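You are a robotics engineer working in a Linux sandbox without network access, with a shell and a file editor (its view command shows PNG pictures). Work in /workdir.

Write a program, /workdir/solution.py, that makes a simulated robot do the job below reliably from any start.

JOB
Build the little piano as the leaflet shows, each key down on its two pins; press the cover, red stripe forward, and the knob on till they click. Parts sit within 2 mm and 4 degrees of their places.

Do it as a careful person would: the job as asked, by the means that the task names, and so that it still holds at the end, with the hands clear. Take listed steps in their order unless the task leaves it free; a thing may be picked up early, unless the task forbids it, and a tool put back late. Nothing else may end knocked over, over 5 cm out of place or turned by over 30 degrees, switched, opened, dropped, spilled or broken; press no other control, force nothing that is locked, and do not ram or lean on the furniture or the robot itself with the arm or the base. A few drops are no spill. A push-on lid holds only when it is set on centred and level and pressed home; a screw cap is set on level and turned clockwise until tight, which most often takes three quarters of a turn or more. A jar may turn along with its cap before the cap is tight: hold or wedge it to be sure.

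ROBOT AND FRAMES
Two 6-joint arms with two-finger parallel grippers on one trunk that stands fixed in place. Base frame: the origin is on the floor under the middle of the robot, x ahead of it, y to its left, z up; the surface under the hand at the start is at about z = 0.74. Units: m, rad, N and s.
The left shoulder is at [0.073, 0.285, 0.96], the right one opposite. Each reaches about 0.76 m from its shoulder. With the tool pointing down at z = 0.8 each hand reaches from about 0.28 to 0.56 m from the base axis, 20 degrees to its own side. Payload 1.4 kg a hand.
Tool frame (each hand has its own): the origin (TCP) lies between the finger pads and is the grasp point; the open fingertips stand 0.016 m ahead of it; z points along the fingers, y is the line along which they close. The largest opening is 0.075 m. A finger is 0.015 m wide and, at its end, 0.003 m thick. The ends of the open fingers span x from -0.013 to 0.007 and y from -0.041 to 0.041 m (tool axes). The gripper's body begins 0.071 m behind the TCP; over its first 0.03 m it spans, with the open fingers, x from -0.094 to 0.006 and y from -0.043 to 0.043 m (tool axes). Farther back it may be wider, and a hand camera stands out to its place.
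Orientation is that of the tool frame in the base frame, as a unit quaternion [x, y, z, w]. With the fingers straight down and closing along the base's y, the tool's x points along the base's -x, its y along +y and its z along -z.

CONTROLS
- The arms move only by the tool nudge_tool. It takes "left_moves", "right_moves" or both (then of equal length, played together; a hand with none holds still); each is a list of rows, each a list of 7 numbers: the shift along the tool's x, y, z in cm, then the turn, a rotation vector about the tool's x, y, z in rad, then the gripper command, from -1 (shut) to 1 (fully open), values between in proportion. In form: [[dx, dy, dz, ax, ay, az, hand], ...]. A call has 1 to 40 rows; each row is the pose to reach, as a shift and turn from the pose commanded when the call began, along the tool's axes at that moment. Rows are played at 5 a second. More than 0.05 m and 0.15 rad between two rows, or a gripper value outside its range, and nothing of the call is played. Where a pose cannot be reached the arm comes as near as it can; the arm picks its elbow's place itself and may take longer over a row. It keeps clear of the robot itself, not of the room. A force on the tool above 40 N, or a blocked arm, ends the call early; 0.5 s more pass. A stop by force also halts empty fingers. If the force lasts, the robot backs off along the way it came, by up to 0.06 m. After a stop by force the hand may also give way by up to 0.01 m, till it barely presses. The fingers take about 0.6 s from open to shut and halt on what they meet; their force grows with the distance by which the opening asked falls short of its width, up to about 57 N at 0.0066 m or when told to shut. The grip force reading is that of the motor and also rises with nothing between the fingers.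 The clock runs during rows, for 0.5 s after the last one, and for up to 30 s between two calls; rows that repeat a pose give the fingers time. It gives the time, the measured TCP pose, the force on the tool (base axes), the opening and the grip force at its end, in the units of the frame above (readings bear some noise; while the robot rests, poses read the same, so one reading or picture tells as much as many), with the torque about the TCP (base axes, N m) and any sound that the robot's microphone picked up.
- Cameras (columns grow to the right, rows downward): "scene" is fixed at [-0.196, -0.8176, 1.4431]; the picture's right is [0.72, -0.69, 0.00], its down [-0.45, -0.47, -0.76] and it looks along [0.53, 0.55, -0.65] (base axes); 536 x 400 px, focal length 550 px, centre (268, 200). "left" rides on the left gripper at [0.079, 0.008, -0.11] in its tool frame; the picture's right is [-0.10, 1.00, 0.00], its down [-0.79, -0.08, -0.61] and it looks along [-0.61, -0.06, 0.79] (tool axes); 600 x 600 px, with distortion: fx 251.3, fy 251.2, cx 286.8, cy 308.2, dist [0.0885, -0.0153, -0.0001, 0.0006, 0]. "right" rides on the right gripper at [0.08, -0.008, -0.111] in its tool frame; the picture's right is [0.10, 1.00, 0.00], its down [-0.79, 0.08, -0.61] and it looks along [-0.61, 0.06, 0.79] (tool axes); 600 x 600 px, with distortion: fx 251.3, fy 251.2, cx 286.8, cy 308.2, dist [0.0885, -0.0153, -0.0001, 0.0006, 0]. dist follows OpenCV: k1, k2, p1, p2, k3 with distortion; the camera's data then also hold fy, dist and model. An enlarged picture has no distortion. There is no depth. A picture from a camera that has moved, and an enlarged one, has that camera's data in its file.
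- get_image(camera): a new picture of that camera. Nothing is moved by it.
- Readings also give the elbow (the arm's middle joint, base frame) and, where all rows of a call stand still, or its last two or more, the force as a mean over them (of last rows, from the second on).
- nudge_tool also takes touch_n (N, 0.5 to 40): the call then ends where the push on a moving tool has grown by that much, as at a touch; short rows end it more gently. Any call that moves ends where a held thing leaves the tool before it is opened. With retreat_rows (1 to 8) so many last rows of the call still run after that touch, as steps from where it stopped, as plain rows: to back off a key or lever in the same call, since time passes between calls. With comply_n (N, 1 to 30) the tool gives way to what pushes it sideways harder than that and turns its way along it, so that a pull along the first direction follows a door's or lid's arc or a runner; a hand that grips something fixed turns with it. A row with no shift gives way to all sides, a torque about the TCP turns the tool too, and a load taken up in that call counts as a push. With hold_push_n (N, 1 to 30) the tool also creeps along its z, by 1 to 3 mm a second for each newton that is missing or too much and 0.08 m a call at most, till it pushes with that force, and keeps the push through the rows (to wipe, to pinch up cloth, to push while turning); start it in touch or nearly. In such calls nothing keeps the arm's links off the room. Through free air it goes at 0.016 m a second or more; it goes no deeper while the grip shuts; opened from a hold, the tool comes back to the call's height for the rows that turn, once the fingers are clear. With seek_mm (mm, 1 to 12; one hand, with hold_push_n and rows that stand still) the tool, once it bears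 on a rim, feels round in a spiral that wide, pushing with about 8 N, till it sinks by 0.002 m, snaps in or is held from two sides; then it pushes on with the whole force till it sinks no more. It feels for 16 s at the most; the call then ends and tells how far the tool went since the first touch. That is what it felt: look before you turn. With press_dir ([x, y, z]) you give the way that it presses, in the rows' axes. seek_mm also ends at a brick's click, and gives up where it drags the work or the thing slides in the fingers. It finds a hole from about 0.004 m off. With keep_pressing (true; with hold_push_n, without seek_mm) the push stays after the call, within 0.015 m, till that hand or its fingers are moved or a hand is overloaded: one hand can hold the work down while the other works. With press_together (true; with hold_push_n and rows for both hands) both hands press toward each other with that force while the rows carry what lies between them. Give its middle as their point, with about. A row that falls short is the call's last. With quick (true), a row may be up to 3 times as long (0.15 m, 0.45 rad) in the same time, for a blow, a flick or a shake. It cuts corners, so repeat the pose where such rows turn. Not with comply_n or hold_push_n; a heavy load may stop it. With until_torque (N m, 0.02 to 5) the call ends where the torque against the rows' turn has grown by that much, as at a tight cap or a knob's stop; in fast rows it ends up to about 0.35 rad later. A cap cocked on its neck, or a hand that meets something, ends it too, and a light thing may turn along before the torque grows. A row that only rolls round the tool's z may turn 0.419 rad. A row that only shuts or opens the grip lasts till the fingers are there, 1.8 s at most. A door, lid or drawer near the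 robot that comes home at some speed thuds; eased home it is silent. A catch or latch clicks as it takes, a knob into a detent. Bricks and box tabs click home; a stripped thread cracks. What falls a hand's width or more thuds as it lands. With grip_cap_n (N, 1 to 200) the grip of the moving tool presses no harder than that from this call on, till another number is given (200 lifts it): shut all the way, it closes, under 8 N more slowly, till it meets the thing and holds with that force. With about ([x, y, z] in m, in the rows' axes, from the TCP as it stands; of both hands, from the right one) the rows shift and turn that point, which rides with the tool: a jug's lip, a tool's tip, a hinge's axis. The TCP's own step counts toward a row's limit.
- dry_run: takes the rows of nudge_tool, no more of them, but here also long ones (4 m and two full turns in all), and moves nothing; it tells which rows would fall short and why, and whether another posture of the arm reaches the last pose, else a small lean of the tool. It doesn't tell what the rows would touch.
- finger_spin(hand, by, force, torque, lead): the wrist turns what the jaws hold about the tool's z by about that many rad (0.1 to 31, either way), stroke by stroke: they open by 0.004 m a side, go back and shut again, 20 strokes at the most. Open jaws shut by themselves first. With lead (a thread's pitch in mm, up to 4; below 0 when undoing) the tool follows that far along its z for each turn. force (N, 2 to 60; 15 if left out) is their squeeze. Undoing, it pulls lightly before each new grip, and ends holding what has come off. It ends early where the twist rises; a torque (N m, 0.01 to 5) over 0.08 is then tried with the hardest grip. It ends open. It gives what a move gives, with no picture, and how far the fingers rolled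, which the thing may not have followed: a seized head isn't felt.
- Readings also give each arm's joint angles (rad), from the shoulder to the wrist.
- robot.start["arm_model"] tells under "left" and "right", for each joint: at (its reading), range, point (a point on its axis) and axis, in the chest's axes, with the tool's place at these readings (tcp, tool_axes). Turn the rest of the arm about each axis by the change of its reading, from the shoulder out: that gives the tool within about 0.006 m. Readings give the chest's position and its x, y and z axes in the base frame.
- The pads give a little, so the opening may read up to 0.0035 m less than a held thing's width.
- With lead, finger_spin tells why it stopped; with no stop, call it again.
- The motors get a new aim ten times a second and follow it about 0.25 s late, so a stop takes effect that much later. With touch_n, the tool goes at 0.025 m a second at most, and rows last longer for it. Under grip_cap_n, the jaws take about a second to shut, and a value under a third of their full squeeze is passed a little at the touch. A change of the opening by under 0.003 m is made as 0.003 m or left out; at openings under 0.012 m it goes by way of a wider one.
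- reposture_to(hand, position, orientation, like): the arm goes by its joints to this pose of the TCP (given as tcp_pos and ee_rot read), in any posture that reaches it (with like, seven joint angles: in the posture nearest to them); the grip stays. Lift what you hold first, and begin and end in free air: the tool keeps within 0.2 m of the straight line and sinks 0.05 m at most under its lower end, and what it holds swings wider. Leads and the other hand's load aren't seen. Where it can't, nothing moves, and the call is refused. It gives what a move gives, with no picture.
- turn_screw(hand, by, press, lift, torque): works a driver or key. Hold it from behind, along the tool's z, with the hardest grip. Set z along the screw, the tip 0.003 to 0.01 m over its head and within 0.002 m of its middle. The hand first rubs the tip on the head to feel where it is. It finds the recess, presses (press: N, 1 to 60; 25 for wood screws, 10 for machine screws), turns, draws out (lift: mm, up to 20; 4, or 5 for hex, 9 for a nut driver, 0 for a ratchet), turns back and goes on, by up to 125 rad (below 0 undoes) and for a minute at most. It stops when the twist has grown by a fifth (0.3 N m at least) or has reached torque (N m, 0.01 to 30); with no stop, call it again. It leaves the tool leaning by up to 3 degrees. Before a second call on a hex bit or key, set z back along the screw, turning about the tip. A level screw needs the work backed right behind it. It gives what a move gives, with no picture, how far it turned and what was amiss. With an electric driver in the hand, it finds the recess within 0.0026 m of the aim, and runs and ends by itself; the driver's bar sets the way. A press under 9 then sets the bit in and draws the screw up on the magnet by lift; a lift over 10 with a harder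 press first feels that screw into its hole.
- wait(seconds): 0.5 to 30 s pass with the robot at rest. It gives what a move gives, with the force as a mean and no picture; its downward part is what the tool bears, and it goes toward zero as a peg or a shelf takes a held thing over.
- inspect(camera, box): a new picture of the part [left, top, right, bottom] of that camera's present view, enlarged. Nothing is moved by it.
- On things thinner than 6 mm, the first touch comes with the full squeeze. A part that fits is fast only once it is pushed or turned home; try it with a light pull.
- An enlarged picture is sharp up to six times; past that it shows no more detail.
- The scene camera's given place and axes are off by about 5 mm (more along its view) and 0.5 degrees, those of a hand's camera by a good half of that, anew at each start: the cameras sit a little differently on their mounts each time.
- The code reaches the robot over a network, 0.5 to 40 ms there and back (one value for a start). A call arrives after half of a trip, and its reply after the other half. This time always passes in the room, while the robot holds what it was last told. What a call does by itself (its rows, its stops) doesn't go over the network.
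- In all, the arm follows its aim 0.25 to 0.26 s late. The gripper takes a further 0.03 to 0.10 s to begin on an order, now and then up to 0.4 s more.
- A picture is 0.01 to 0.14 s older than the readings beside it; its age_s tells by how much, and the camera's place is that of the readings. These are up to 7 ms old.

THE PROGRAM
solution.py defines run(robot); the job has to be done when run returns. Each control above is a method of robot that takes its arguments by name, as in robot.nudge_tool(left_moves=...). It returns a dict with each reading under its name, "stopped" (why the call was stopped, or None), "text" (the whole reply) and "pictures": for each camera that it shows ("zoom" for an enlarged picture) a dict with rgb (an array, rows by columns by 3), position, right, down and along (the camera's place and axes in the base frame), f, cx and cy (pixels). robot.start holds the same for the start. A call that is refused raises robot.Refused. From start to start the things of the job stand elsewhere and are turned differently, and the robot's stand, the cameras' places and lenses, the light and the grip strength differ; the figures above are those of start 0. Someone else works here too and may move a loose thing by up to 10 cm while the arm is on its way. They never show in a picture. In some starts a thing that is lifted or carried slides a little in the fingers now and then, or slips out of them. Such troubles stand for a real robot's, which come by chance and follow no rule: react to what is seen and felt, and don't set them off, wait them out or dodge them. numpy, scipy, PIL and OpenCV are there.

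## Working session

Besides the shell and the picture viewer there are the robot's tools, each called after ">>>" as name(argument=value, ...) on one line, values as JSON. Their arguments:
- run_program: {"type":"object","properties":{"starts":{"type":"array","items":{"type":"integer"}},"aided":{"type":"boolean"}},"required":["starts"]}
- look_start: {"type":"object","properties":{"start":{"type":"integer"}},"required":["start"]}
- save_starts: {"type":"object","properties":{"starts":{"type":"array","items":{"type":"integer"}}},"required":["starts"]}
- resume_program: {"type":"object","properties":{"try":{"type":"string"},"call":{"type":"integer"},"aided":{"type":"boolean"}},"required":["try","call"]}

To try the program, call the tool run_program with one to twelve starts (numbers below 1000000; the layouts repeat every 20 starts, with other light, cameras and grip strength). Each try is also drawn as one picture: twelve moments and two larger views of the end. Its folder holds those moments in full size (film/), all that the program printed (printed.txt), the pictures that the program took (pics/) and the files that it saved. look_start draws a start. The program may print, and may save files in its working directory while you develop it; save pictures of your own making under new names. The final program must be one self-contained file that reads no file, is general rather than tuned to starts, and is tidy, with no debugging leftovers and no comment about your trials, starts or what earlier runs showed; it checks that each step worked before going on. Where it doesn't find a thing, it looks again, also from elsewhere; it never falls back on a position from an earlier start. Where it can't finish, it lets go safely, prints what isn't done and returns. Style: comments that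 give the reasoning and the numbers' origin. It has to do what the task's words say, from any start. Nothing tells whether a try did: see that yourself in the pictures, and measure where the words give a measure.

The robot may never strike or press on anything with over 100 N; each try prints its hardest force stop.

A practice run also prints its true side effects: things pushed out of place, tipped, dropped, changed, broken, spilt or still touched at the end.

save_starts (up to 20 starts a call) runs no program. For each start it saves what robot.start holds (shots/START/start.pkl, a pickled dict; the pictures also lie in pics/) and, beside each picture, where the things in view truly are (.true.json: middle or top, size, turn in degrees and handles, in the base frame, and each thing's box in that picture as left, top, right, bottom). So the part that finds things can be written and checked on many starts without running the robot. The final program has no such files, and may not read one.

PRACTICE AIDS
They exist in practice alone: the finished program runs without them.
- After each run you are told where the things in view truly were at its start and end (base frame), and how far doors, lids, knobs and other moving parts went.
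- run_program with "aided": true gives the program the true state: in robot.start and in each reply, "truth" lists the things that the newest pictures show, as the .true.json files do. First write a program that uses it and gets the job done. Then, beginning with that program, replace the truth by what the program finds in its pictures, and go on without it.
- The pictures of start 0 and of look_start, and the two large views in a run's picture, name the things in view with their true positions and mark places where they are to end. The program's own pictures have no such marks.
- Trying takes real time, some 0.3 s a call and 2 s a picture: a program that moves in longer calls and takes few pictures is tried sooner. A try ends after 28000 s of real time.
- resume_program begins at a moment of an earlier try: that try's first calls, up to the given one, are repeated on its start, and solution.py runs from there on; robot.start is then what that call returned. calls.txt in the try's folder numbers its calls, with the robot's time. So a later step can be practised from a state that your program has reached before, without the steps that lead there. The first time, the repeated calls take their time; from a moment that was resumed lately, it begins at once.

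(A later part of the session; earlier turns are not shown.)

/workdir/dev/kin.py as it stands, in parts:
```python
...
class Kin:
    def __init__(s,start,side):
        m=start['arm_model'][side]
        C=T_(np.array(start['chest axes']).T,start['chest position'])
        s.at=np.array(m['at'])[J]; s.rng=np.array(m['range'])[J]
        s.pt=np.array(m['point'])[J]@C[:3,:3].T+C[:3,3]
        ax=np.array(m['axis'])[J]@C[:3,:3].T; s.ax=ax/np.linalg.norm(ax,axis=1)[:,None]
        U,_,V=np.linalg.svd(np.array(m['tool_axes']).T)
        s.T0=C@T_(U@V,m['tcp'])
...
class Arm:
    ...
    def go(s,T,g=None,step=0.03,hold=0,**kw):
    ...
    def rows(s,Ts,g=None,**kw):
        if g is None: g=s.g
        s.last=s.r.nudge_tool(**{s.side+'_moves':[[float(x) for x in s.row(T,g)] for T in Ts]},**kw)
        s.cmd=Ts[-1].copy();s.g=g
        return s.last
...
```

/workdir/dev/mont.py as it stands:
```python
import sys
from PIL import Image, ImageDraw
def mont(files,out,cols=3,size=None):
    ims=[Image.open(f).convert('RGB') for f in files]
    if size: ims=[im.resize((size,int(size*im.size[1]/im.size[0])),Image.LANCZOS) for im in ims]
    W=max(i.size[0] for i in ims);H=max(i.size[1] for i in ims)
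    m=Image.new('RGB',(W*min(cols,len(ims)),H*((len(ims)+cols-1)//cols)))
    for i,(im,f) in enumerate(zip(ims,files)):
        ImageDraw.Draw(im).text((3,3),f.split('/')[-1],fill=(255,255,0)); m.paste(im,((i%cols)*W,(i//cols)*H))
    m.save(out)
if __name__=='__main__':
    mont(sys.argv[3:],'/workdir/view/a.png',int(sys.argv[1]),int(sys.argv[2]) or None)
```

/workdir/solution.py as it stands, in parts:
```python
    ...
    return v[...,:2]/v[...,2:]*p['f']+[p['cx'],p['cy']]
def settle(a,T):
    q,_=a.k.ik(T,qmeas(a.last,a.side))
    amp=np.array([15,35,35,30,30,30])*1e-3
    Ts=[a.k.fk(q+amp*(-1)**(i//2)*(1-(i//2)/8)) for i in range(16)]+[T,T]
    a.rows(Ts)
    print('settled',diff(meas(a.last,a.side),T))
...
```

View /workdir/view/a.png

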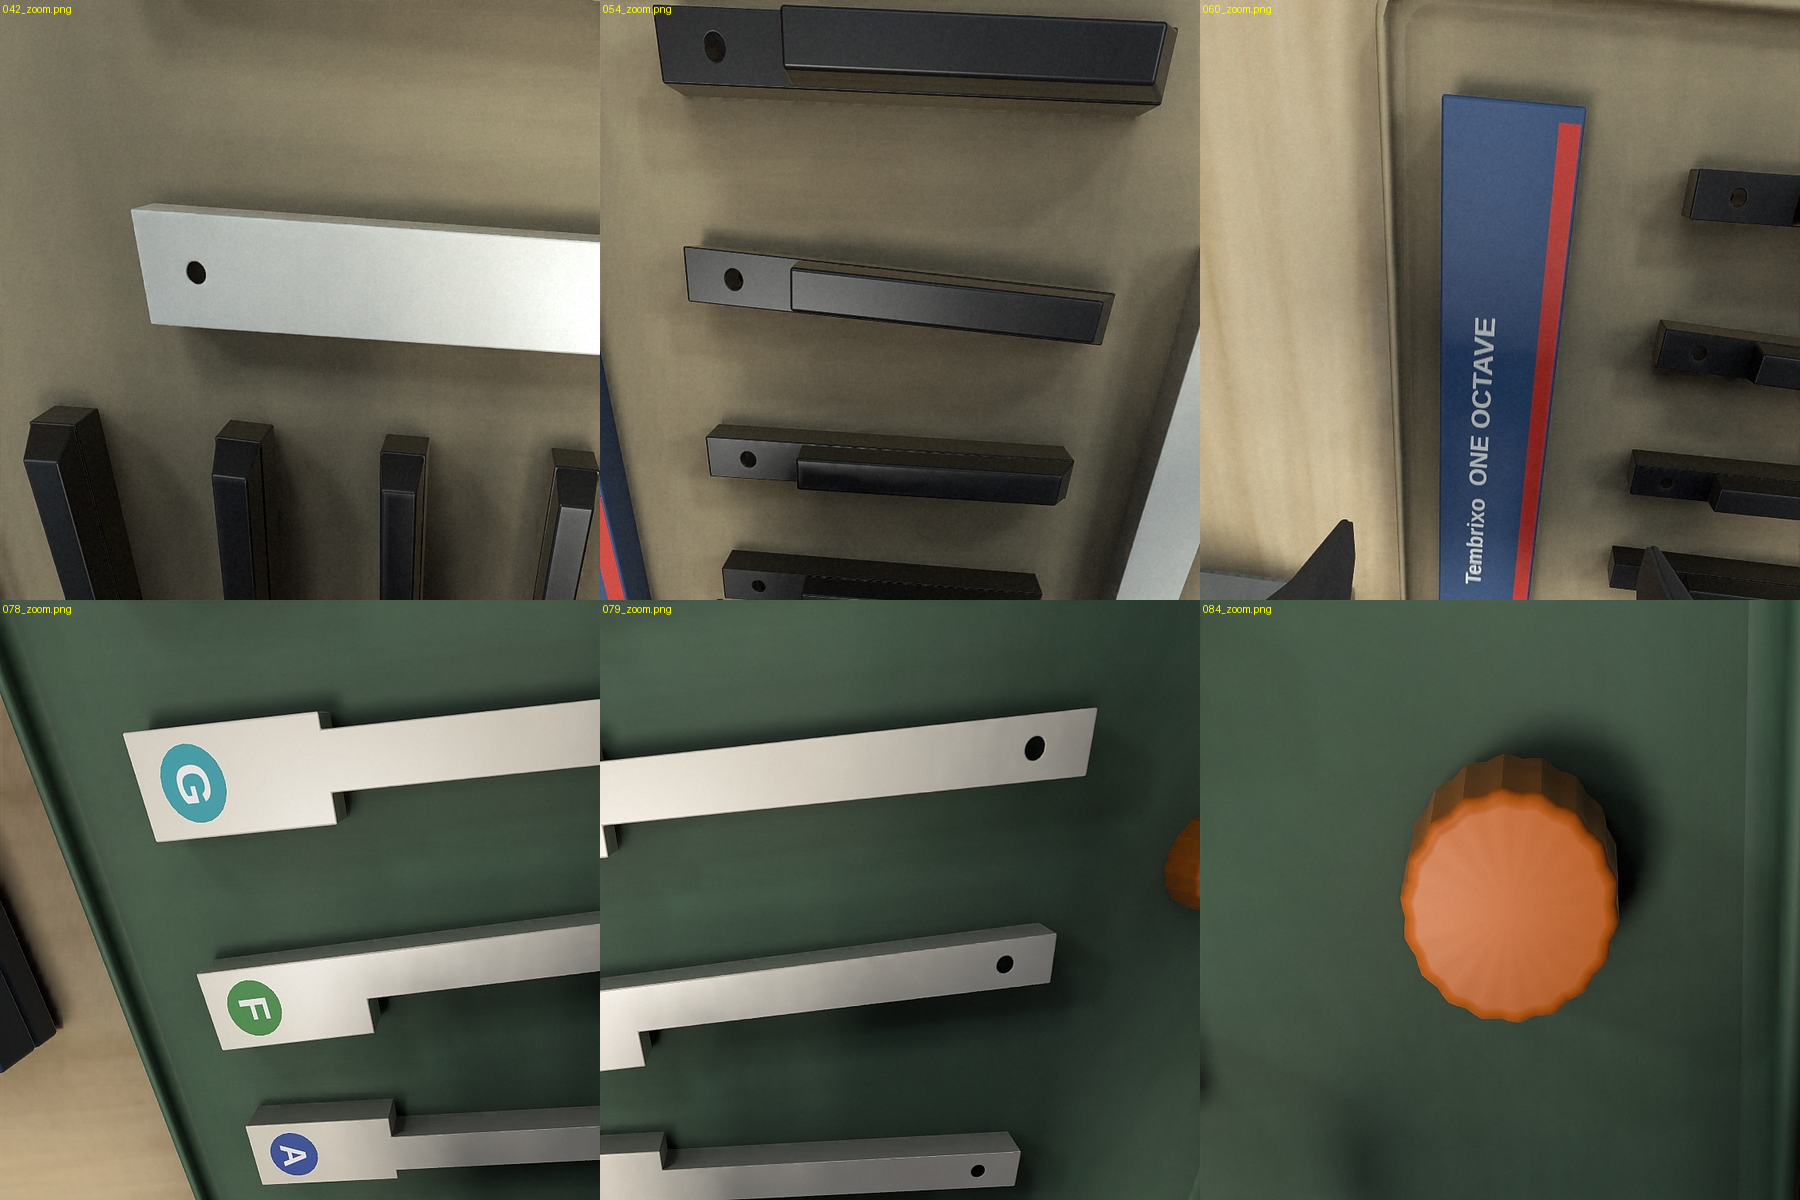

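```bash
cd /workdir; python3 - <<'EOF'
s=open('solution.py').read()
s=s.replace("def settle(a,T):\n","def settle(a,T):\n    a.go(T)\n").replace("[15,35,35,30,30,30]","[12,25,25,22,22,22]")
open('solution.py','w').write(s)
EOF
```

```text
(no output)
```

>>> run_program(starts=[9], aided=true)

```text
start 9: the program ran to its end; ended at 245 s after 114 calls; force stops 0; side effects: none; picture: runs/008_start9/film.png
truly, at the start (base frame, m): key bed middle [0.341, -0.075, 0.765], turned -91.0 degrees; c note key middle [0.32, 0.188, 0.752], turned -1.0 degrees; sharp key middle [0.414, -0.294, 0.758], turned -86.0 degrees; d note key middle [0.528, 0.188, 0.752], turned 1.0 degrees; sharp key middle [0.416, -0.34, 0.758], turned -89.0 degrees; e note key middle [0.268, 0.188, 0.752], turned 1.0 degrees; f note key middle [0.424, 0.188, 0.752], turned 2.0 degrees; sharp key middle [0.417, -0.386, 0.758], turned -88.0 degrees; g note key middle [0.372, 0.188, 0.752], turned 0.0 degrees; sharp key middle [0.419, -0.432, 0.758], turned -90.0 degrees; a note key middle [0.476, 0.188, 0.752], turned -1.0 degrees; sharp key middle [0.42, -0.478, 0.758], turned -87.0 degrees; b note key middle [0.269, -0.371, 0.752], turned -179.0 degrees; top c note key middle [0.321, -0.369, 0.752], turned -177.0 degrees; key cover middle [0.53, -0.382, 0.754], turned -88.0 degrees; volume knob middle [0.398, 0.313, 0.753], turned -90.0 degrees
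truly, at the end (base frame, m): key bed middle [0.341, -0.075, 0.765], turned -91.0 degrees; c note key middle [0.32, 0.188, 0.752], turned -1.0 degrees; sharp key middle [0.414, -0.294, 0.758], turned -86.0 degrees; d note key middle [0.528, 0.188, 0.752], turned 1.0 degrees; sharp key middle [0.416, -0.34, 0.758], turned -89.0 degrees; e note key middle [0.268, 0.188, 0.752], turned 1.0 degrees; f note key middle [0.424, 0.188, 0.752], turned 2.0 degrees; sharp key middle [0.417, -0.386, 0.758], turned -88.0 degrees; g note key middle [0.372, 0.188, 0.752], turned 0.0 degrees; sharp key middle [0.419, -0.432, 0.758], turned -90.0 degrees; a note key middle [0.476, 0.188, 0.752], turned -1.0 degrees; sharp key middle [0.417, -0.486, 0.758], turned -86.0 degrees; b note key middle [0.269, -0.371, 0.752], turned -179.0 degrees; top c note key middle [0.336, -0.368, 0.752], turned -178.0 degrees; key cover middle [0.53, -0.382, 0.754], turned -88.0 degrees; volume knob middle [0.459, 0.292, 0.753], turned -166.0 degrees
settled [-1.2   0.5  -1.6  -0.09  0.4   0.08]
[ 2.7   0.    4.4  -0.07 -0.57  0.24]
top c note key 0.0 44.0
settled [-1.8   0.5   0.3  -0.    0.16 -0.  ]
settled [-2.2   1.2  -2.7   0.21  0.58 -0.02]
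[ 4.2  -2.6  10.   -0.43 -0.93 -0.02]
sharp key 0.009 56.8
settled [-2.2  -0.1  -2.    0.22  0.46  0.09]
settled [-0.6   0.4   0.3   0.08  0.24 -0.22]
[ 4.5  -0.3  13.1  -0.06 -1.05 -0.22]
key cover 0.0 40.7
settled [-1.6   0.8  -0.1  -0.01  0.32 -0.06]
settled [-0.5   0.8  -0.3   0.11  0.23 -0.11]
[ 4.6   0.7   7.8   0.11 -1.03 -0.11]
volume knob 0.0 43.6
settled [-2.1   0.5  -2.3   0.11  0.57  0.23]
```

```bash
cd /workdir; R=$(ls -d runs/* | tail -1); ls $R/pics/ | grep png| tr '\n' ' '; python3 dev/mont.py 5 360 $(ls $R/pics/*_{right,left}.png | grep -v 000_)
```

```text
000_left.png 000_right.png 000_scene.png 008_right.png 011_right.png 012_zoom.png 019_left.png 020_zoom.png 021_zoom.png 025_left.png 026_zoom.png 027_zoom.png 045_right.png 048_right.png 049_zoom.png 056_left.png 057_zoom.png 058_zoom.png 061_left.png 062_zoom.png 063_zoom.png 081_right.png 084_right.png 085_zoom.png 092_left.png 093_zoom.png 094_zoom.png 097_left.png 098_zoom.png 099_zoom.png 116_left.png 120_left.png 121_zoom.png 126_right.png 127_zoom.png 130_right.png 131_zoom.png 
```

View /workdir/view/a.png

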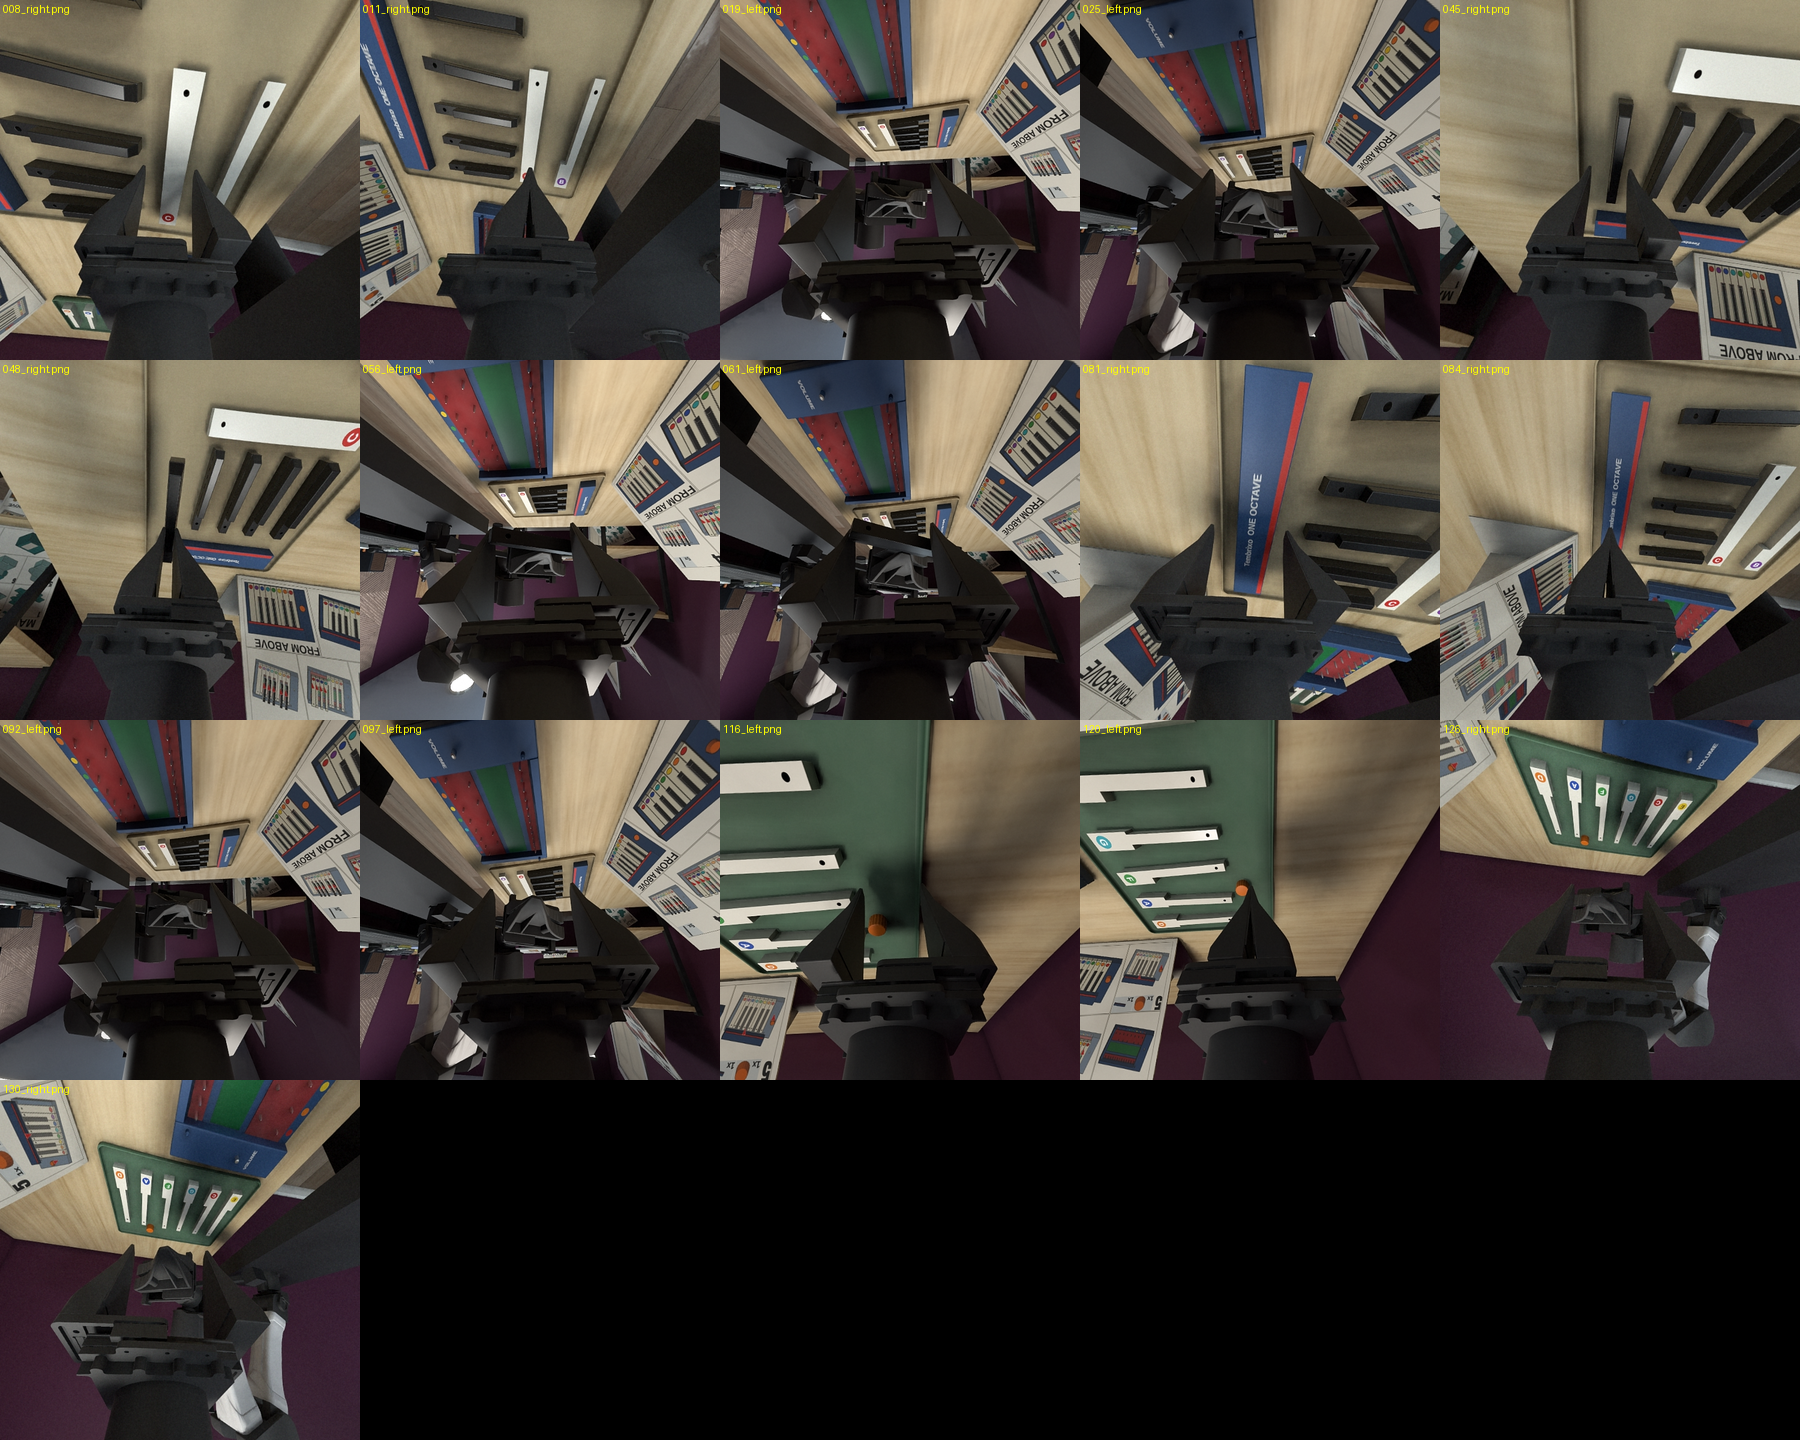

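```bash
cd /workdir; python3 - <<'EOF'
from PIL import Image
import numpy as np
ims=[np.array(Image.open(f'runs/008_start9/pics/{n}_zoom.png').convert('RGB')) for n in ('057','058','049')]
m=np.hstack(ims); m=(255*(m/255.)**0.5).astype(np.uint8)
Image.fromarray(m).save('view/a.png')
EOF
```

```text
(no output)
```

View /workdir/view/a.png

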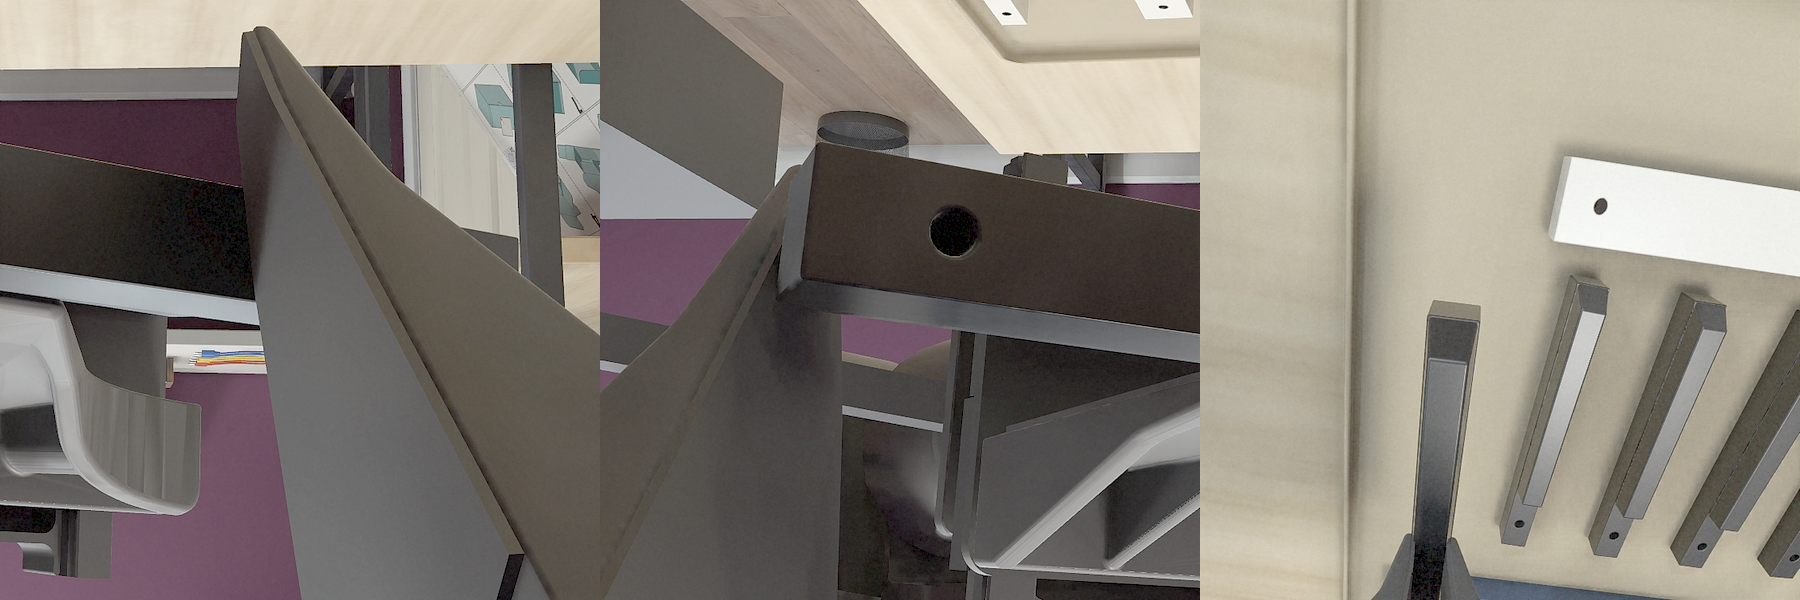

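```bash
cd /workdir; cat > dev/vis.py <<'EOF'
import json, numpy as np, cv2
from PIL import Image
from scipy.spatial.transform import Rotation as Rot
def pose(R=np.eye(3),p=(0,0,0)):
    T=np.eye(4); T[:3,:3]=R; T[:3,3]=p; return T
def rot(v): return cv2.Rodrigues(np.asarray(v,float))[0]
def rotvec(R): return Rot.from_matrix(R).as_rotvec()
def inv(T): return pose(T[:3,:3].T,-T[:3,:3].T@T[:3,3])
def ap(T,X): return np.asarray(X,float)@T[:3,:3].T+T[:3,3]
def unit(v): v=np.asarray(v,float); return v/np.maximum(np.linalg.norm(v,axis=-1,keepdims=True),1e-12)
def twist(v): return pose(rot(v[3:]),v[:3])
def untwist(T): return np.r_[T[:3,3],rotvec(T[:3,:3])]
def show(T): v=untwist(T); return np.r_[v[:3],np.degrees(v[3:])]
class Pic:
    def __init__(s,p):
        s.rgb=np.ascontiguousarray(p['rgb'][...,:3]); s.f=np.array([p['f'],p.get('fy',p['f'])]); s.c=np.array([p['cx'],p['cy']])-0.5
        s.dist=p.get('dist')
        U,_,V=np.linalg.svd(np.array([p['right'],p['down'],p['along']]).T)
        s.T=pose(U@V,np.array(p['position'])*1000); s.img=s.rgb.astype(np.float32)
    def px(s,X):
        z=np.maximum(X[...,2],1e-3); x=np.clip(X[...,0]/z,-2,2); y=np.clip(X[...,1]/z,-2,2)
        if s.dist is not None:
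            k1,k2,p1,p2,k3=s.dist; r2=np.minimum(x*x+y*y,4); k=1+r2*(k1+r2*(k2+r2*k3))
            x,y=x*k+2*p1*x*y+p2*(r2+2*x*x),y*k+p1*(r2+2*y*y)+2*p2*x*y
        return np.stack([x,y],-1)*s.f+s.c
    def rays(s,uv):
        d=(np.asarray(uv,float)-s.c)/s.f; x=d.copy()
        if s.dist is not None:
            for _ in range(12): x+=0.8*(d-(s.px(np.concatenate([x,np.ones_like(x[...,:1])],-1))-s.c)/s.f)
        return np.concatenate([x,np.ones_like(x[...,:1])],-1)
    def at(s,uv):
        uv=uv.astype(np.float32); return cv2.remap(s.img,uv[...,0],uv[...,1],cv2.INTER_LINEAR,borderMode=cv2.BORDER_REPLICATE)
def load(path):
    p=json.load(open(path[:-4]+'.json')); p['rgb']=np.array(Image.open(path).convert('RGB')); return Pic(p)
def rect(p,CO,xr,yr,z,res=0.25,grid=10,gamma=1):
    X,Y=np.meshgrid(np.arange(xr[0],xr[1],res),np.arange(yr[1],yr[0],-res))
    uv=p.px(ap(CO,np.stack([X,Y,X*0+z],-1))).astype(np.float32)
    im=cv2.remap(p.rgb,uv[...,0],uv[...,1],cv2.INTER_CUBIC); im=(255*(im/255.)**gamma).astype(np.uint8)
    if grid:
        for x in np.arange(np.ceil(xr[0]/grid),xr[1]/grid)*grid:
            u=int(round((x-xr[0])/res)); im[::4,u:u+1]=(255,255,255); cv2.putText(im,'%g'%x,(u-10,10),0,0.33,(255,255,0),1)
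        for y in np.arange(np.ceil(yr[0]/grid),yr[1]/grid)*grid:
            v=int(round((yr[1]-y)/res)); im[v:v+1,::4]=(255,255,255); cv2.putText(im,'%g'%y,(0,v+3),0,0.33,(255,255,0),1)
    return im
def box(x0,x1,y0,y1,z0,z1):
    return np.array([[-1,0,0,-x0],[1,0,0,x1],[0,-1,0,-y0],[0,1,0,y1],[0,0,-1,-z0],[0,0,1,z1]],float)
def blocked(solids,eye,X,short=0.):
    """Which segments from eye to X run through one of the convex solids (n.x<=d)."""
    hit=np.zeros(len(X),bool); D=X-eye; L=np.linalg.norm(D,axis=1); D=D/L[:,None]
    for S in solids:
        a=D@S[:,:3].T; b=S[:,3]-S[:,:3]@eye
        t=b/np.where(np.abs(a)<1e-9,1e-9,a)
        t0=np.where(a<=-1e-9,t,0).max(1); t1=np.where(a>-1e-9,t,1e9).min(1)
        hit|=(t0<t1)&(t0<L-short)
    return hit
class Edges:
    def __init__(s): s.rows=[]; s.names=[]
    def line(s,a,b,out,cue,r=0.,step=2.,n=None,name=''):
        a,b=np.array(a,float),np.array(b,float)
        n=n or max(2,int(np.linalg.norm(b-a)/step))
        for t in (np.arange(n)+.5)/n: s.rows.append(np.r_[a+(b-a)*t,unit(b-a),unit(out),r,cue]); s.names.append(name)
    def ring(s,c,R,cue,n=12,sign=1,name=''):
        for t in np.arange(n)*2*np.pi/n:
            o=np.array([np.cos(t),np.sin(t),0]); s.rows.append(np.r_[np.array(c)+R*o,-o[1],o[0],0,sign*o,0,cue]); s.names.append(name)
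    def done(s):
        A=np.array(s.rows); s.P,s.D,s.O,s.r,s.cue=A[:,:3],A[:,3:6],A[:,6:9],A[:,9],A[:,10].astype(int); s.names=np.array(s.names); return s
    def seen(s,eye):
        N=unit(np.cross(s.D,s.P-eye)); N*=np.sign((N*s.O).sum(1))[:,None]
        return s.P+N*s.r[:,None],N
BLUE,WHITE,DARK,ANY,RED=range(5)
def cue_value(C,cue):
    R,G,B=C[...,0],C[...,1],C[...,2]; S=R+G+B+25
    vals=[(B-np.maximum(R,G))/S*4,np.log(C.min(-1)+12),-np.log(S),0*S,(R-np.maximum(G,B))/S*3]
    return np.choose(cue[:,None],vals)
def match(p,E,CO,keep,reach):
    """reach in px. returns idx, uv, normal, strength"""
    eye=inv(CO)[:3,3]; X,N=E.seen(eye)
    Xc=ap(CO,X); uv=p.px(Xc); t=unit(p.px(ap(CO,X+0.2*E.D))-uv); n=np.stack([-t[:,1],t[:,0]],1)
    n*=np.sign(((p.px(ap(CO,X+0.2*N))-uv)*n).sum(1))[:,None]
    m=min(reach,6)+3
    i=np.flatnonzero(keep&(Xc[:,2]>20)&(uv>m).all(1)&(uv<np.array(p.rgb.shape[1::-1])-m).all(1))
    if not len(i): return i,uv[i],n[i],np.zeros(0)
    uv,n,t=uv[i],n[i],t[i]; K=int(reach)+5; s=np.arange(-K,K+1.)
    C=sum(p.at(uv[:,None]+n[:,None]*s[:,None]+t[:,None]*k) for k in (-2,-1,0,1,2))/5
    v=cue_value(C,E.cue[i]); g=(v[:,:-4]+v[:,1:-3]-v[:,3:-1]-v[:,4:])/2
    L=np.log(C+15); ga=np.linalg.norm(L[:,:-4]+L[:,1:-3]-L[:,3:-1]-L[:,4:],axis=-1)/2/1.7
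    g=np.where(E.cue[i,None]==ANY,ga,g)
    peak=(g[:,1:-1]>=g[:,:-2])&(g[:,1:-1]>=g[:,2:]); g=np.where(peak,g[:,1:-1],0)[:,2:-2]; ss=s[5:-5]
    k=np.argmax(np.minimum(g,0.5+0.1*g)*(1-0.5*(ss/(reach+1))**2),1); a=np.arange(len(i)); st=g[a,k]
    W=C[a[:,None],k[:,None]+5+np.arange(-3,4)]
    d=(W[:,0]+W[:,1]-W[:,5]-W[:,6])/2; w=(W*d[:,None]).sum(-1); w=np.maximum(w[:,:-1]-w[:,1:],0)**2
    off=ss[k]+(w*np.arange(-2.5,3)).sum(1)/(w.sum(1)+1e-9)
    ok=st>0.15
    return i[ok],(uv+n*off[:,None])[ok],n[ok],st[ok]
def visible(E,CO,solids,gap=1.0):
    eye=inv(CO)[:3,3]; X,N=E.seen(eye)
    keep=np.ones(len(X),bool)
    for k in (-gap,gap): keep&=~blocked(solids,eye,X+k*N,short=4.)
    return keep
def resid(p,E,CO,m):
    i,uv,n,st=m; X,_=E.seen(inv(CO)[:3,3]); return ((p.px(ap(CO,X[i]))-uv)*n).sum(1)
def draw(p,E,CO,keep,m=None,scale=1):
    im=cv2.resize(p.rgb,None,fx=scale,fy=scale,interpolation=cv2.INTER_CUBIC); X,_=E.seen(inv(CO)[:3,3])
    for u in (p.px(ap(CO,X[keep]))+.5)*scale-.5:
        if np.abs(u).max()<3000: cv2.circle(im,(int(u[0]*16),int(u[1]*16)),16,(255,255,0),-1,cv2.LINE_AA,4)
    return im
EOF
cat > dev/bedba.py <<'EOF'
from vis import *
import glob,pickle
from scipy.optimize import least_squares
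np.set_printoptions(precision=2,suppress=True,linewidth=160)
PAR=dict(x0=-124,x1=-78,x2=112,x3=124,y0=-91.5,y1=91.5,yb=80,H=40,F=15,fz=16,f0=-76,f1=-18,r0=50,r1=72,gx0=-76,gx1=110,g0=-8,g1=38,gz=15.5,dy=-83,dr=4,rr=1.)
def bed(q):
    class o: pass
    o.__dict__; o=type('o',(),q); E=Edges(); r=o.rr
    X0,X1=17-94,17+94
    for y,s in ((o.f0,1),(o.f1,-1),(o.r0,1),(o.r1,-1)): E.line((X0+2,y,o.fz),(X1-2,y,o.fz),(0,s,0),BLUE,n=60,name='felt%d'%round(y))
    for y,s in ((o.g0,1),(o.g1,-1)): E.line((X0+4,y,o.gz),(X1-4,y,o.gz),(0,s,0),BLUE,n=60,name='green')
    for x,s in ((o.gx0,1),(o.gx1,-1)): E.line((x,-5,o.gz),(x,35,o.gz),(s,0,0),BLUE,n=15,name='greenx')
    for k in range(8): E.ring((17+(k-3.5)*23.5,o.dy,o.F),o.dr,ANY,n=12,name='dot')
    z=o.H-r
    E.line((o.x0+r,-88,z),(o.x0+r,88,z),(-1,0,.5),BLUE,r,n=60,name='L')
    E.line((o.x3-r,-88,z),(o.x3-r,88,z),(1,0,.5),BLUE,r,n=60,name='R')
    E.line((-121,o.y1-r,z),(121,o.y1-r,z),(0,1,.5),BLUE,r,n=80,name='B')
    E.line((-121,o.y0+r,z),(-81,o.y0+r,z),(0,-1,.5),BLUE,r,n=14,name='FL')
    E.line((114,o.y0+r,z),(122,o.y0+r,z),(0,-1,.5),BLUE,r,n=3,name='FR')
    E.line((-75,o.y0+r,o.F-r),(109,o.y0+r,o.F-r),(0,-1,.5),BLUE,r,n=60,name='F')
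    for x,s in ((o.x1,1),(o.x2,-1)):
        for a,b,n in ((-74,-20,18),(52,70,6)): E.line((x,a,o.fz),(x,b,o.fz),(s,0,0),BLUE,n=n,name='foot')
    E.done()
    S=[box(-124,-78,-91.5,91.5,0,39.5),box(112,124,-91.5,91.5,0,39.5),box(-78,112,80,91.5,0,39.5),box(-124,124,-91.5,91.5,0,14)]
    return E,S
def keepers(E,S,CO):
    k=visible(E,CO,S); eye=inv(CO)[:3,3]; X,N=E.seen(eye)
    sil=E.r>0
    k&=~sil|~blocked(S,eye,X+N*1.0+unit(X-eye)*200)
    return k
def fit(ps,E,S,CO,reaches):
    for reach in reaches:
        keep=keepers(E,S,CO); ms=[match(p,E,CO,keep,reach*(1 if p.dist is not None else 2)) for p in ps]
        f=lambda v: np.concatenate([resid(p,E,CO@twist(v),m) for p,m in zip(ps,ms)])
        v=least_squares(f,np.zeros(6),loss='cauchy',f_scale=max(0.4,reach/6),x_scale=[1,1,1,.01,.01,.01]).x; r=f(v); CO=CO@twist(v)
    return CO,ms,r
if __name__=='__main__':
    B=pose(rot([0,0,np.radians(-91)]),(341,-75,740))
    G=[]
    for d,ns in (('006_start9',(5,13,21,29)),('005_start9',(5,14))):
        for n in ns:
            R=f'/workdir/runs/{d}/pics/'; ps=[load(R+'%03d_right.png'%n)]+[load(R+'%03d_zoom.png'%k) for k in range(n+1,n+(5 if d[2]=='6' else 6))]
            G.append(ps)
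    q=dict(PAR); E,S=bed(q); COs=[]
    for ps in G:
        CO,ms,r=fit(ps[:1],E,S,inv(ps[0].T)@B,[25,18,12,8,5]); COs.append(CO); print(show(inv(B)@ps[0].T@CO),len(r),np.median(np.abs(r)))
    free=[k for k in q if k not in ('F','dy')]
    for reach in (20,12,8,5,4,3):
        E,S=bed(q); M=[[match(p,E,CO,keepers(E,S,CO),reach) for p in ps[1:]] for ps,CO in zip(G,COs)]
        def f(v):
            qq=dict(q); qq.update({k:q[k]+x for k,x in zip(free,v)}); E,S=bed(qq) if np.any(v[:len(free)]!=f.last) else f.c
            f.last=v[:len(free)].copy(); f.c=E,S
            w=v[len(free):].reshape(-1,6)
            return np.concatenate([resid(p,E,CO@twist(x),m) for ps,CO,x,ms in zip(G,COs,w,M) for p,m in zip(ps[1:],ms)]+[v[:len(free)]*0.1])
        f.last=np.nan
        v=least_squares(f,np.zeros(len(free)+6*len(G)),loss='cauchy',f_scale=max(.5,reach/8),x_scale='jac',max_nfev=8).x
        r=f(v); q.update({k:q[k]+x for k,x in zip(free,v)}); COs=[CO@twist(x) for CO,x in zip(COs,v[len(free):].reshape(-1,6))]
        print(reach,len(r),np.median(np.abs(r)),{k:round(float(x),2) for k,x in q.items()})
    pickle.dump((q,COs),open('/workdir/dev/bedba.pkl','wb'))
    E,S=bed(q)
    for ps,CO in zip(G,COs):
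        C2,ms,r=fit(ps[:1],E,S,CO,[3,2]); print(show(inv(B)@ps[0].T@CO),'full vs zoom',show(C2@inv(CO)),np.median(np.abs(r)))
    Image.fromarray(np.vstack([np.hstack([draw(G[i][0],E,COs[i],keepers(E,S,COs[i])) for i in r]) for r in ((0,1,2),(3,4,5))])).save('/workdir/view/a.png')
EOF
cd dev; time python3 bedba.py
```

```text
[ 3.61 -3.5   1.92 -2.68 -7.33 -0.48] 528 0.6520200906358835
[10.45 -7.07 -7.29 -3.91 -2.18 -0.43] 608 0.8283583181144736
[ 7.83 -1.92  3.01 -0.39 -2.02 -0.59] 605 0.4347712230355209
[ 9.51 -3.5  -0.7  -3.33 -2.71 -1.05] 723 0.7493159413899776
[ 8.65  1.6   0.44 -1.43 -0.23 -0.25] 539 0.5177094388074475
[ 3.04  0.15  3.16 -2.36  0.04 -0.89] 617 0.4486444525588555
20 5565 0.8546461805123546 {'x0': -123.46, 'x1': -78.16, 'x2': 112.23, 'x3': 123.75, 'y0': -91.36, 'y1': 91.09, 'yb': 80.0, 'H': 38.5, 'F': 15.0, 'fz': 16.48, 'f0': -76.14, 'f1': -18.05, 'r0': 50.13, 'r1': 72.74, 'gx0': -76.12, 'gx1': 110.87, 'g0': -8.18, 'g1': 38.79, 'gz': 15.6, 'dy': -83.0, 'dr': 4.01, 'rr': 2.57}
12 4677 0.30967300971824974 {'x0': -123.46, 'x1': -77.85, 'x2': 112.34, 'x3': 123.75, 'y0': -91.28, 'y1': 91.09, 'yb': 80.0, 'H': 31.01, 'F': 15.0, 'fz': 16.44, 'f0': -76.11, 'f1': -18.16, 'r0': 50.48, 'r1': 73.58, 'gx0': -75.52, 'gx1': 110.92, 'g0': -8.28, 'g1': 39.19, 'gz': 15.34, 'dy': -83.0, 'dr': 3.98, 'rr': 3.0}
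8 4418 0.22799840288295592 {'x0': -123.46, 'x1': -77.74, 'x2': 111.78, 'x3': 123.75, 'y0': -91.03, 'y1': 91.09, 'yb': 80.0, 'H': 31.01, 'F': 15.0, 'fz': 16.38, 'f0': -76.08, 'f1': -18.18, 'r0': 51.07, 'r1': 74.32, 'gx0': -76.55, 'gx1': 110.75, 'g0': -8.29, 'g1': 39.51, 'gz': 15.3, 'dy': -83.0, 'dr': 3.98, 'rr': 2.79}
5 4338 0.1628194625310369 {'x0': -123.46, 'x1': -78.13, 'x2': 112.14, 'x3': 123.75, 'y0': -91.03, 'y1': 91.09, 'yb': 80.0, 'H': 31.01, 'F': 15.0, 'fz': 16.21, 'f0': -76.04, 'f1': -17.89, 'r0': 51.83, 'r1': 75.27, 'gx0': -76.95, 'gx1': 111.0, 'g0': -7.98, 'g1': 40.09, 'gz': 15.23, 'dy': -83.0, 'dr': 3.99, 'rr': 2.79}
4 4360 0.15396237294757945 {'x0': -123.46, 'x1': -78.05, 'x2': 112.04, 'x3': 123.75, 'y0': -90.98, 'y1': 91.09, 'yb': 80.0, 'H': 31.01, 'F': 15.0, 'fz': 16.29, 'f0': -76.04, 'f1': -17.95, 'r0': 51.72, 'r1': 75.11, 'gx0': -76.88, 'gx1': 110.94, 'g0': -8.04, 'g1': 40.0, 'gz': 15.27, 'dy': -83.0, 'dr': 3.99, 'rr': 2.79}
3 4375 0.15264899399945323 {'x0': -123.46, 'x1': -78.06, 'x2': 112.05, 'x3': 123.75, 'y0': -90.98, 'y1': 91.09, 'yb': 80.0, 'H': 31.01, 'F': 15.0, 'fz': 16.29, 'f0': -76.04, 'f1': -17.94, 'r0': 51.72, 'r1': 75.12, 'gx0': -76.89, 'gx1': 110.94, 'g0': -8.04, 'g1': 40.02, 'gz': 15.25, 'dy': -83.0, 'dr': 3.99, 'rr': 2.79}
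[ 5.9  -3.9   3.68 -3.36 -0.12 -0.36] full vs zoom [ 0.37  0.2  -0.05  0.02 -0.06 -0.03] 0.09878344119186634
[ 9.56 -6.6  -4.61 -3.16 -1.55 -0.28] full vs zoom [ 0.01  0.07  0.    0.    0.01 -0.01] 0.1530965317782254
[ 7.74 -3.25 -1.25 -3.46 -1.09 -0.67] full vs zoom [ 0.28 -0.2  -0.15 -0.08 -0.05 -0.02] 0.14044561801646463
[ 9.21 -3.88  1.94 -3.89 -0.62 -1.02] full vs zoom [-0.05  0.29 -0.02  0.05  0.01  0.04] 0.12356597410006219
[ 9.52  0.67  0.52 -3.32 -0.97 -0.55] full vs zoom [-0.04  0.04 -0.02  0.01  0.02  0.01] 0.1734245400794755
[ 3.07 -0.4   1.48 -3.99  0.08 -0.89] full vs zoom [-0.21  0.11 -0.15  0.02  0.04  0.06] 0.12626657956530254
real	0m26.162s
user	0m29.989s
sys	0m0.372s
```

View /workdir/view/a.png

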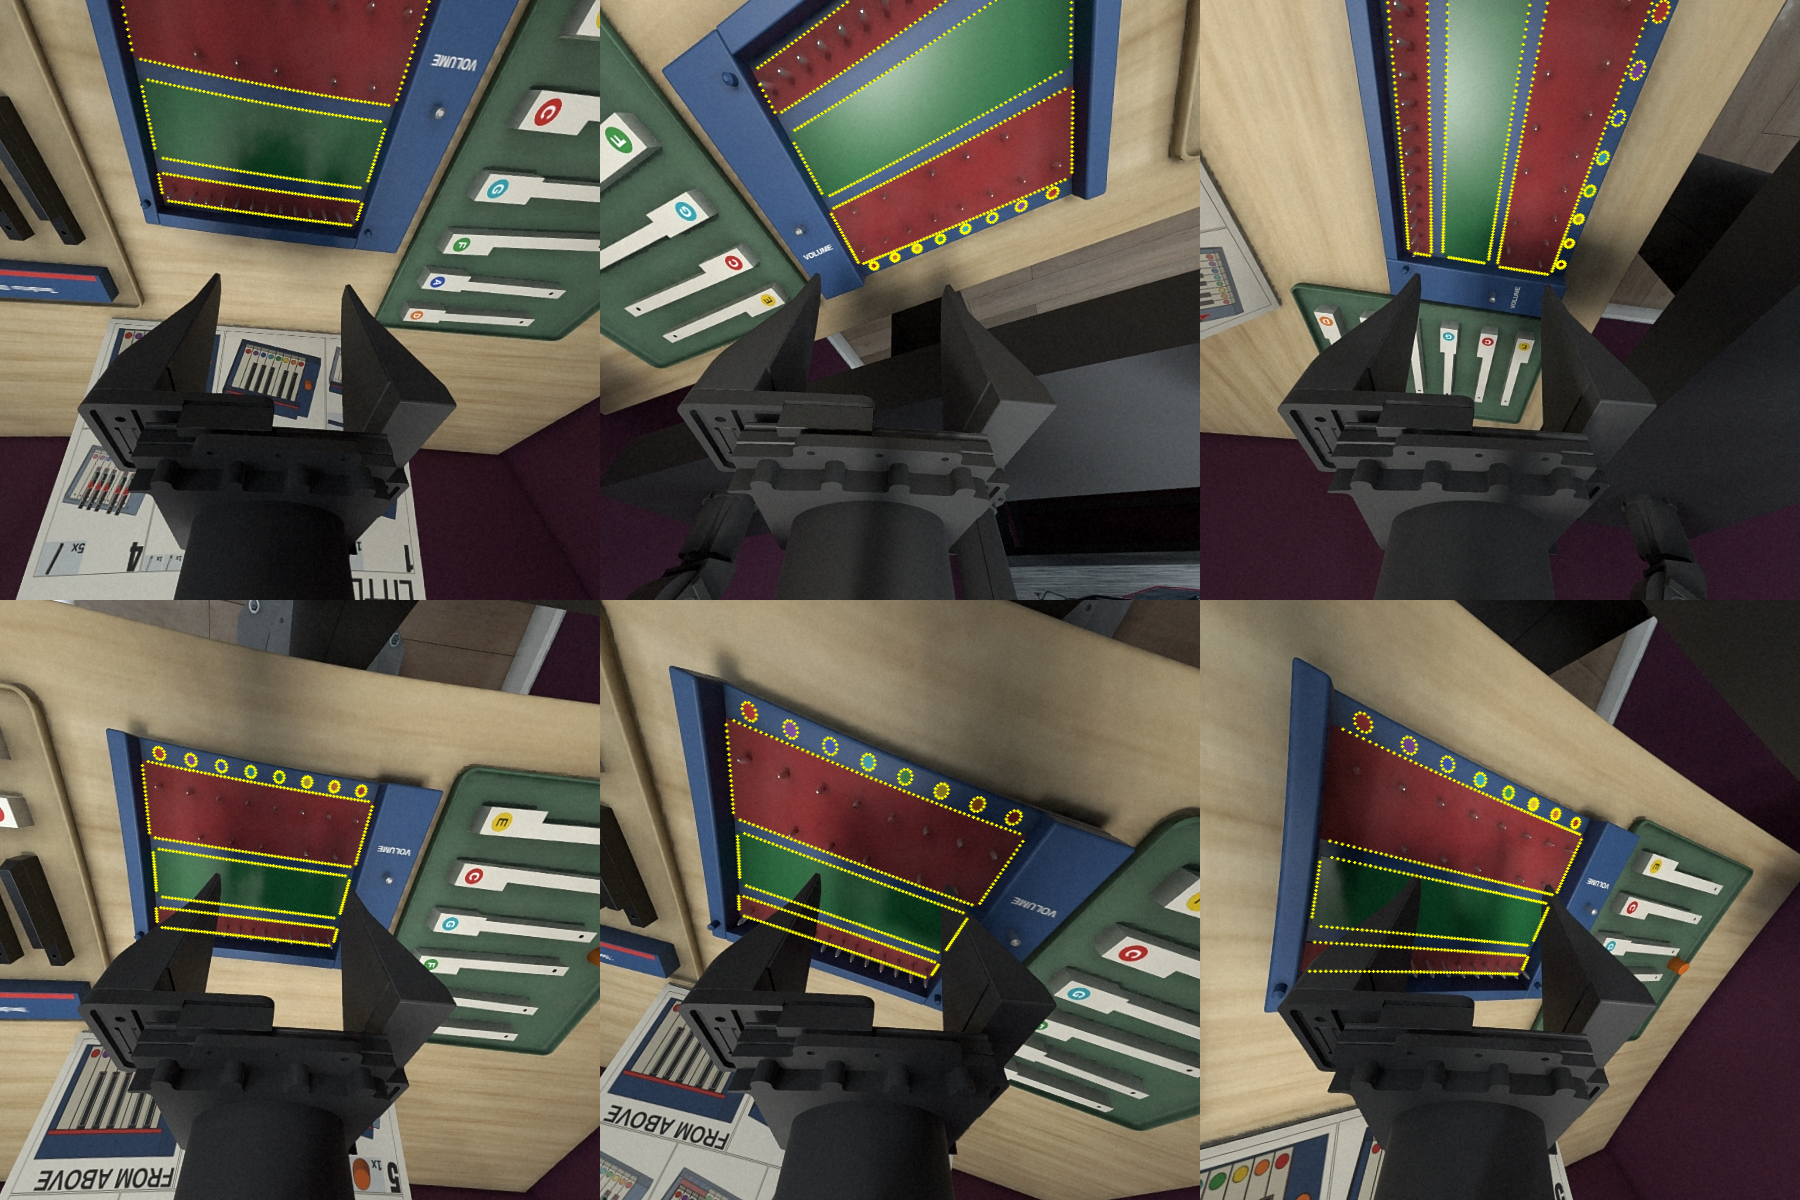

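```bash
cd /workdir/dev; cat > bedba2.py <<'EOF'
from bedba import *
q,COs=pickle.load(open('bedba.pkl','rb'))
G=[]
for d,ns in (('006_start9',(5,13,21,29)),('005_start9',(5,14))):
    for n in ns:
        R=f'/workdir/runs/{d}/pics/'; G.append([load(R+'%03d_right.png'%n)]+[load(R+'%03d_zoom.png'%k) for k in range(n+1,n+(5 if d[2]=='6' else 6))])
def merged(ps,CO,xr,yr,z,res):
    im=rect(ps[0],CO,xr,yr,z,res,0)
    for p in sorted(ps[1:],key=lambda p:p.f[0]):
        i2=rect(p,CO,xr,yr,z,res,0); m=cv2.erode((i2.sum(-1)>0).astype(np.uint8),np.ones((5,5)))>0; im[m]=i2[m]
    return im
if __name__=='__main__':
    # pin tips: vote for bright specks in 3D
    def specks(p):
        g=p.img.min(-1); b=cv2.GaussianBlur(g,(0,0),1.5)-cv2.GaussianBlur(g,(0,0),5)
        n,lab,st,c=cv2.connectedComponentsWithStats((b>22).astype(np.uint8))
        return c[1:][(st[1:,4]<120)&(st[1:,2]<14)&(st[1:,3]<14)]
    rays=[]
    for gi,(ps,CO) in enumerate(zip(G,COs)):
        OC=inv(CO)
        for p in ps[1:]:
            if p.f[0]<500: continue
            c=specks(p)
            if len(c): rays+=[(gi,OC[:3,3],d) for d in unit(p.rays(c)@OC[:3,:3].T)]
    gi=np.array([r[0] for r in rays]);O=np.array([r[1] for r in rays]);D=np.array([r[2] for r in rays])
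    pts=[]
    for a in range(len(O)):
        for b in range(a):
            if gi[a]==gi[b]: continue
            n=np.cross(D[a],D[b]); 
            if np.linalg.norm(n)<0.2 or abs((O[a]-O[b])@unit(n))>0.3: continue
            t=np.linalg.lstsq(np.array([D[a],-D[b]]).T,O[b]-O[a],rcond=None)[0]; X=O[a]+t[0]*D[a]
            if not(20<X[2]<55 and abs(X[0])<125 and abs(X[1])<92): continue
            d=np.linalg.norm(np.cross(X-O,D),axis=1); k=d<0.5
            if len(set(gi[k]))>=3:
                A=np.eye(3)[None]-D[k][:,:,None]*D[k][:,None]; X=np.linalg.solve(A.sum(0),np.einsum('nij,nj->i',A,O[k]))
                if not any(np.linalg.norm(X-Y[:3])<1 for Y in pts): pts.append(np.r_[X,len(set(gi[k]))])
    pts=np.array(pts); print(pts[np.lexsort((pts[:,0],np.round(pts[:,1]/10)))])
    Image.fromarray(np.vstack([np.hstack([rect(G[i][0],COs[i],(-135,135),(-100,100),34,0.33) for i in r]) for r in ((0,1),(3,4))])).save('/workdir/view/a.png')
EOF
python3 bedba2.py
```

```text
[[-65.4  -60.09  26.97   4.  ]
 [-41.96 -60.32  26.33   3.  ]
 [-18.23 -60.06  27.43   5.  ]
 [  5.37 -60.01  27.83   5.  ]
 [ 28.84 -59.97  27.59   5.  ]
 [ 52.28 -60.    27.72   5.  ]
 [ 75.76 -60.    27.69   5.  ]
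 [ 99.27 -60.    27.62   5.  ]
 [-56.37 -26.28  25.24   3.  ]
 [-27.59 -26.01  27.47   5.  ]
 [ 13.67 -26.01  27.85   5.  ]
 [ 40.56 -26.    27.63   6.  ]
 [ 67.37 -25.98  27.69   6.  ]
 [-69.73  63.9   36.65   3.  ]
 [-56.7   64.69  35.08   3.  ]
 [-55.6   63.86  36.07   3.  ]
 [-41.52  64.11  35.98   3.  ]
 [-27.76  64.26  36.38   4.  ]
 [-13.42  64.18  36.29   3.  ]
 [  0.44  63.96  36.85   3.  ]
 [ 13.28  64.85  35.4    3.  ]
 [ 13.67  64.1   37.09   3.  ]
 [ 40.64  64.44  36.25   3.  ]]
```

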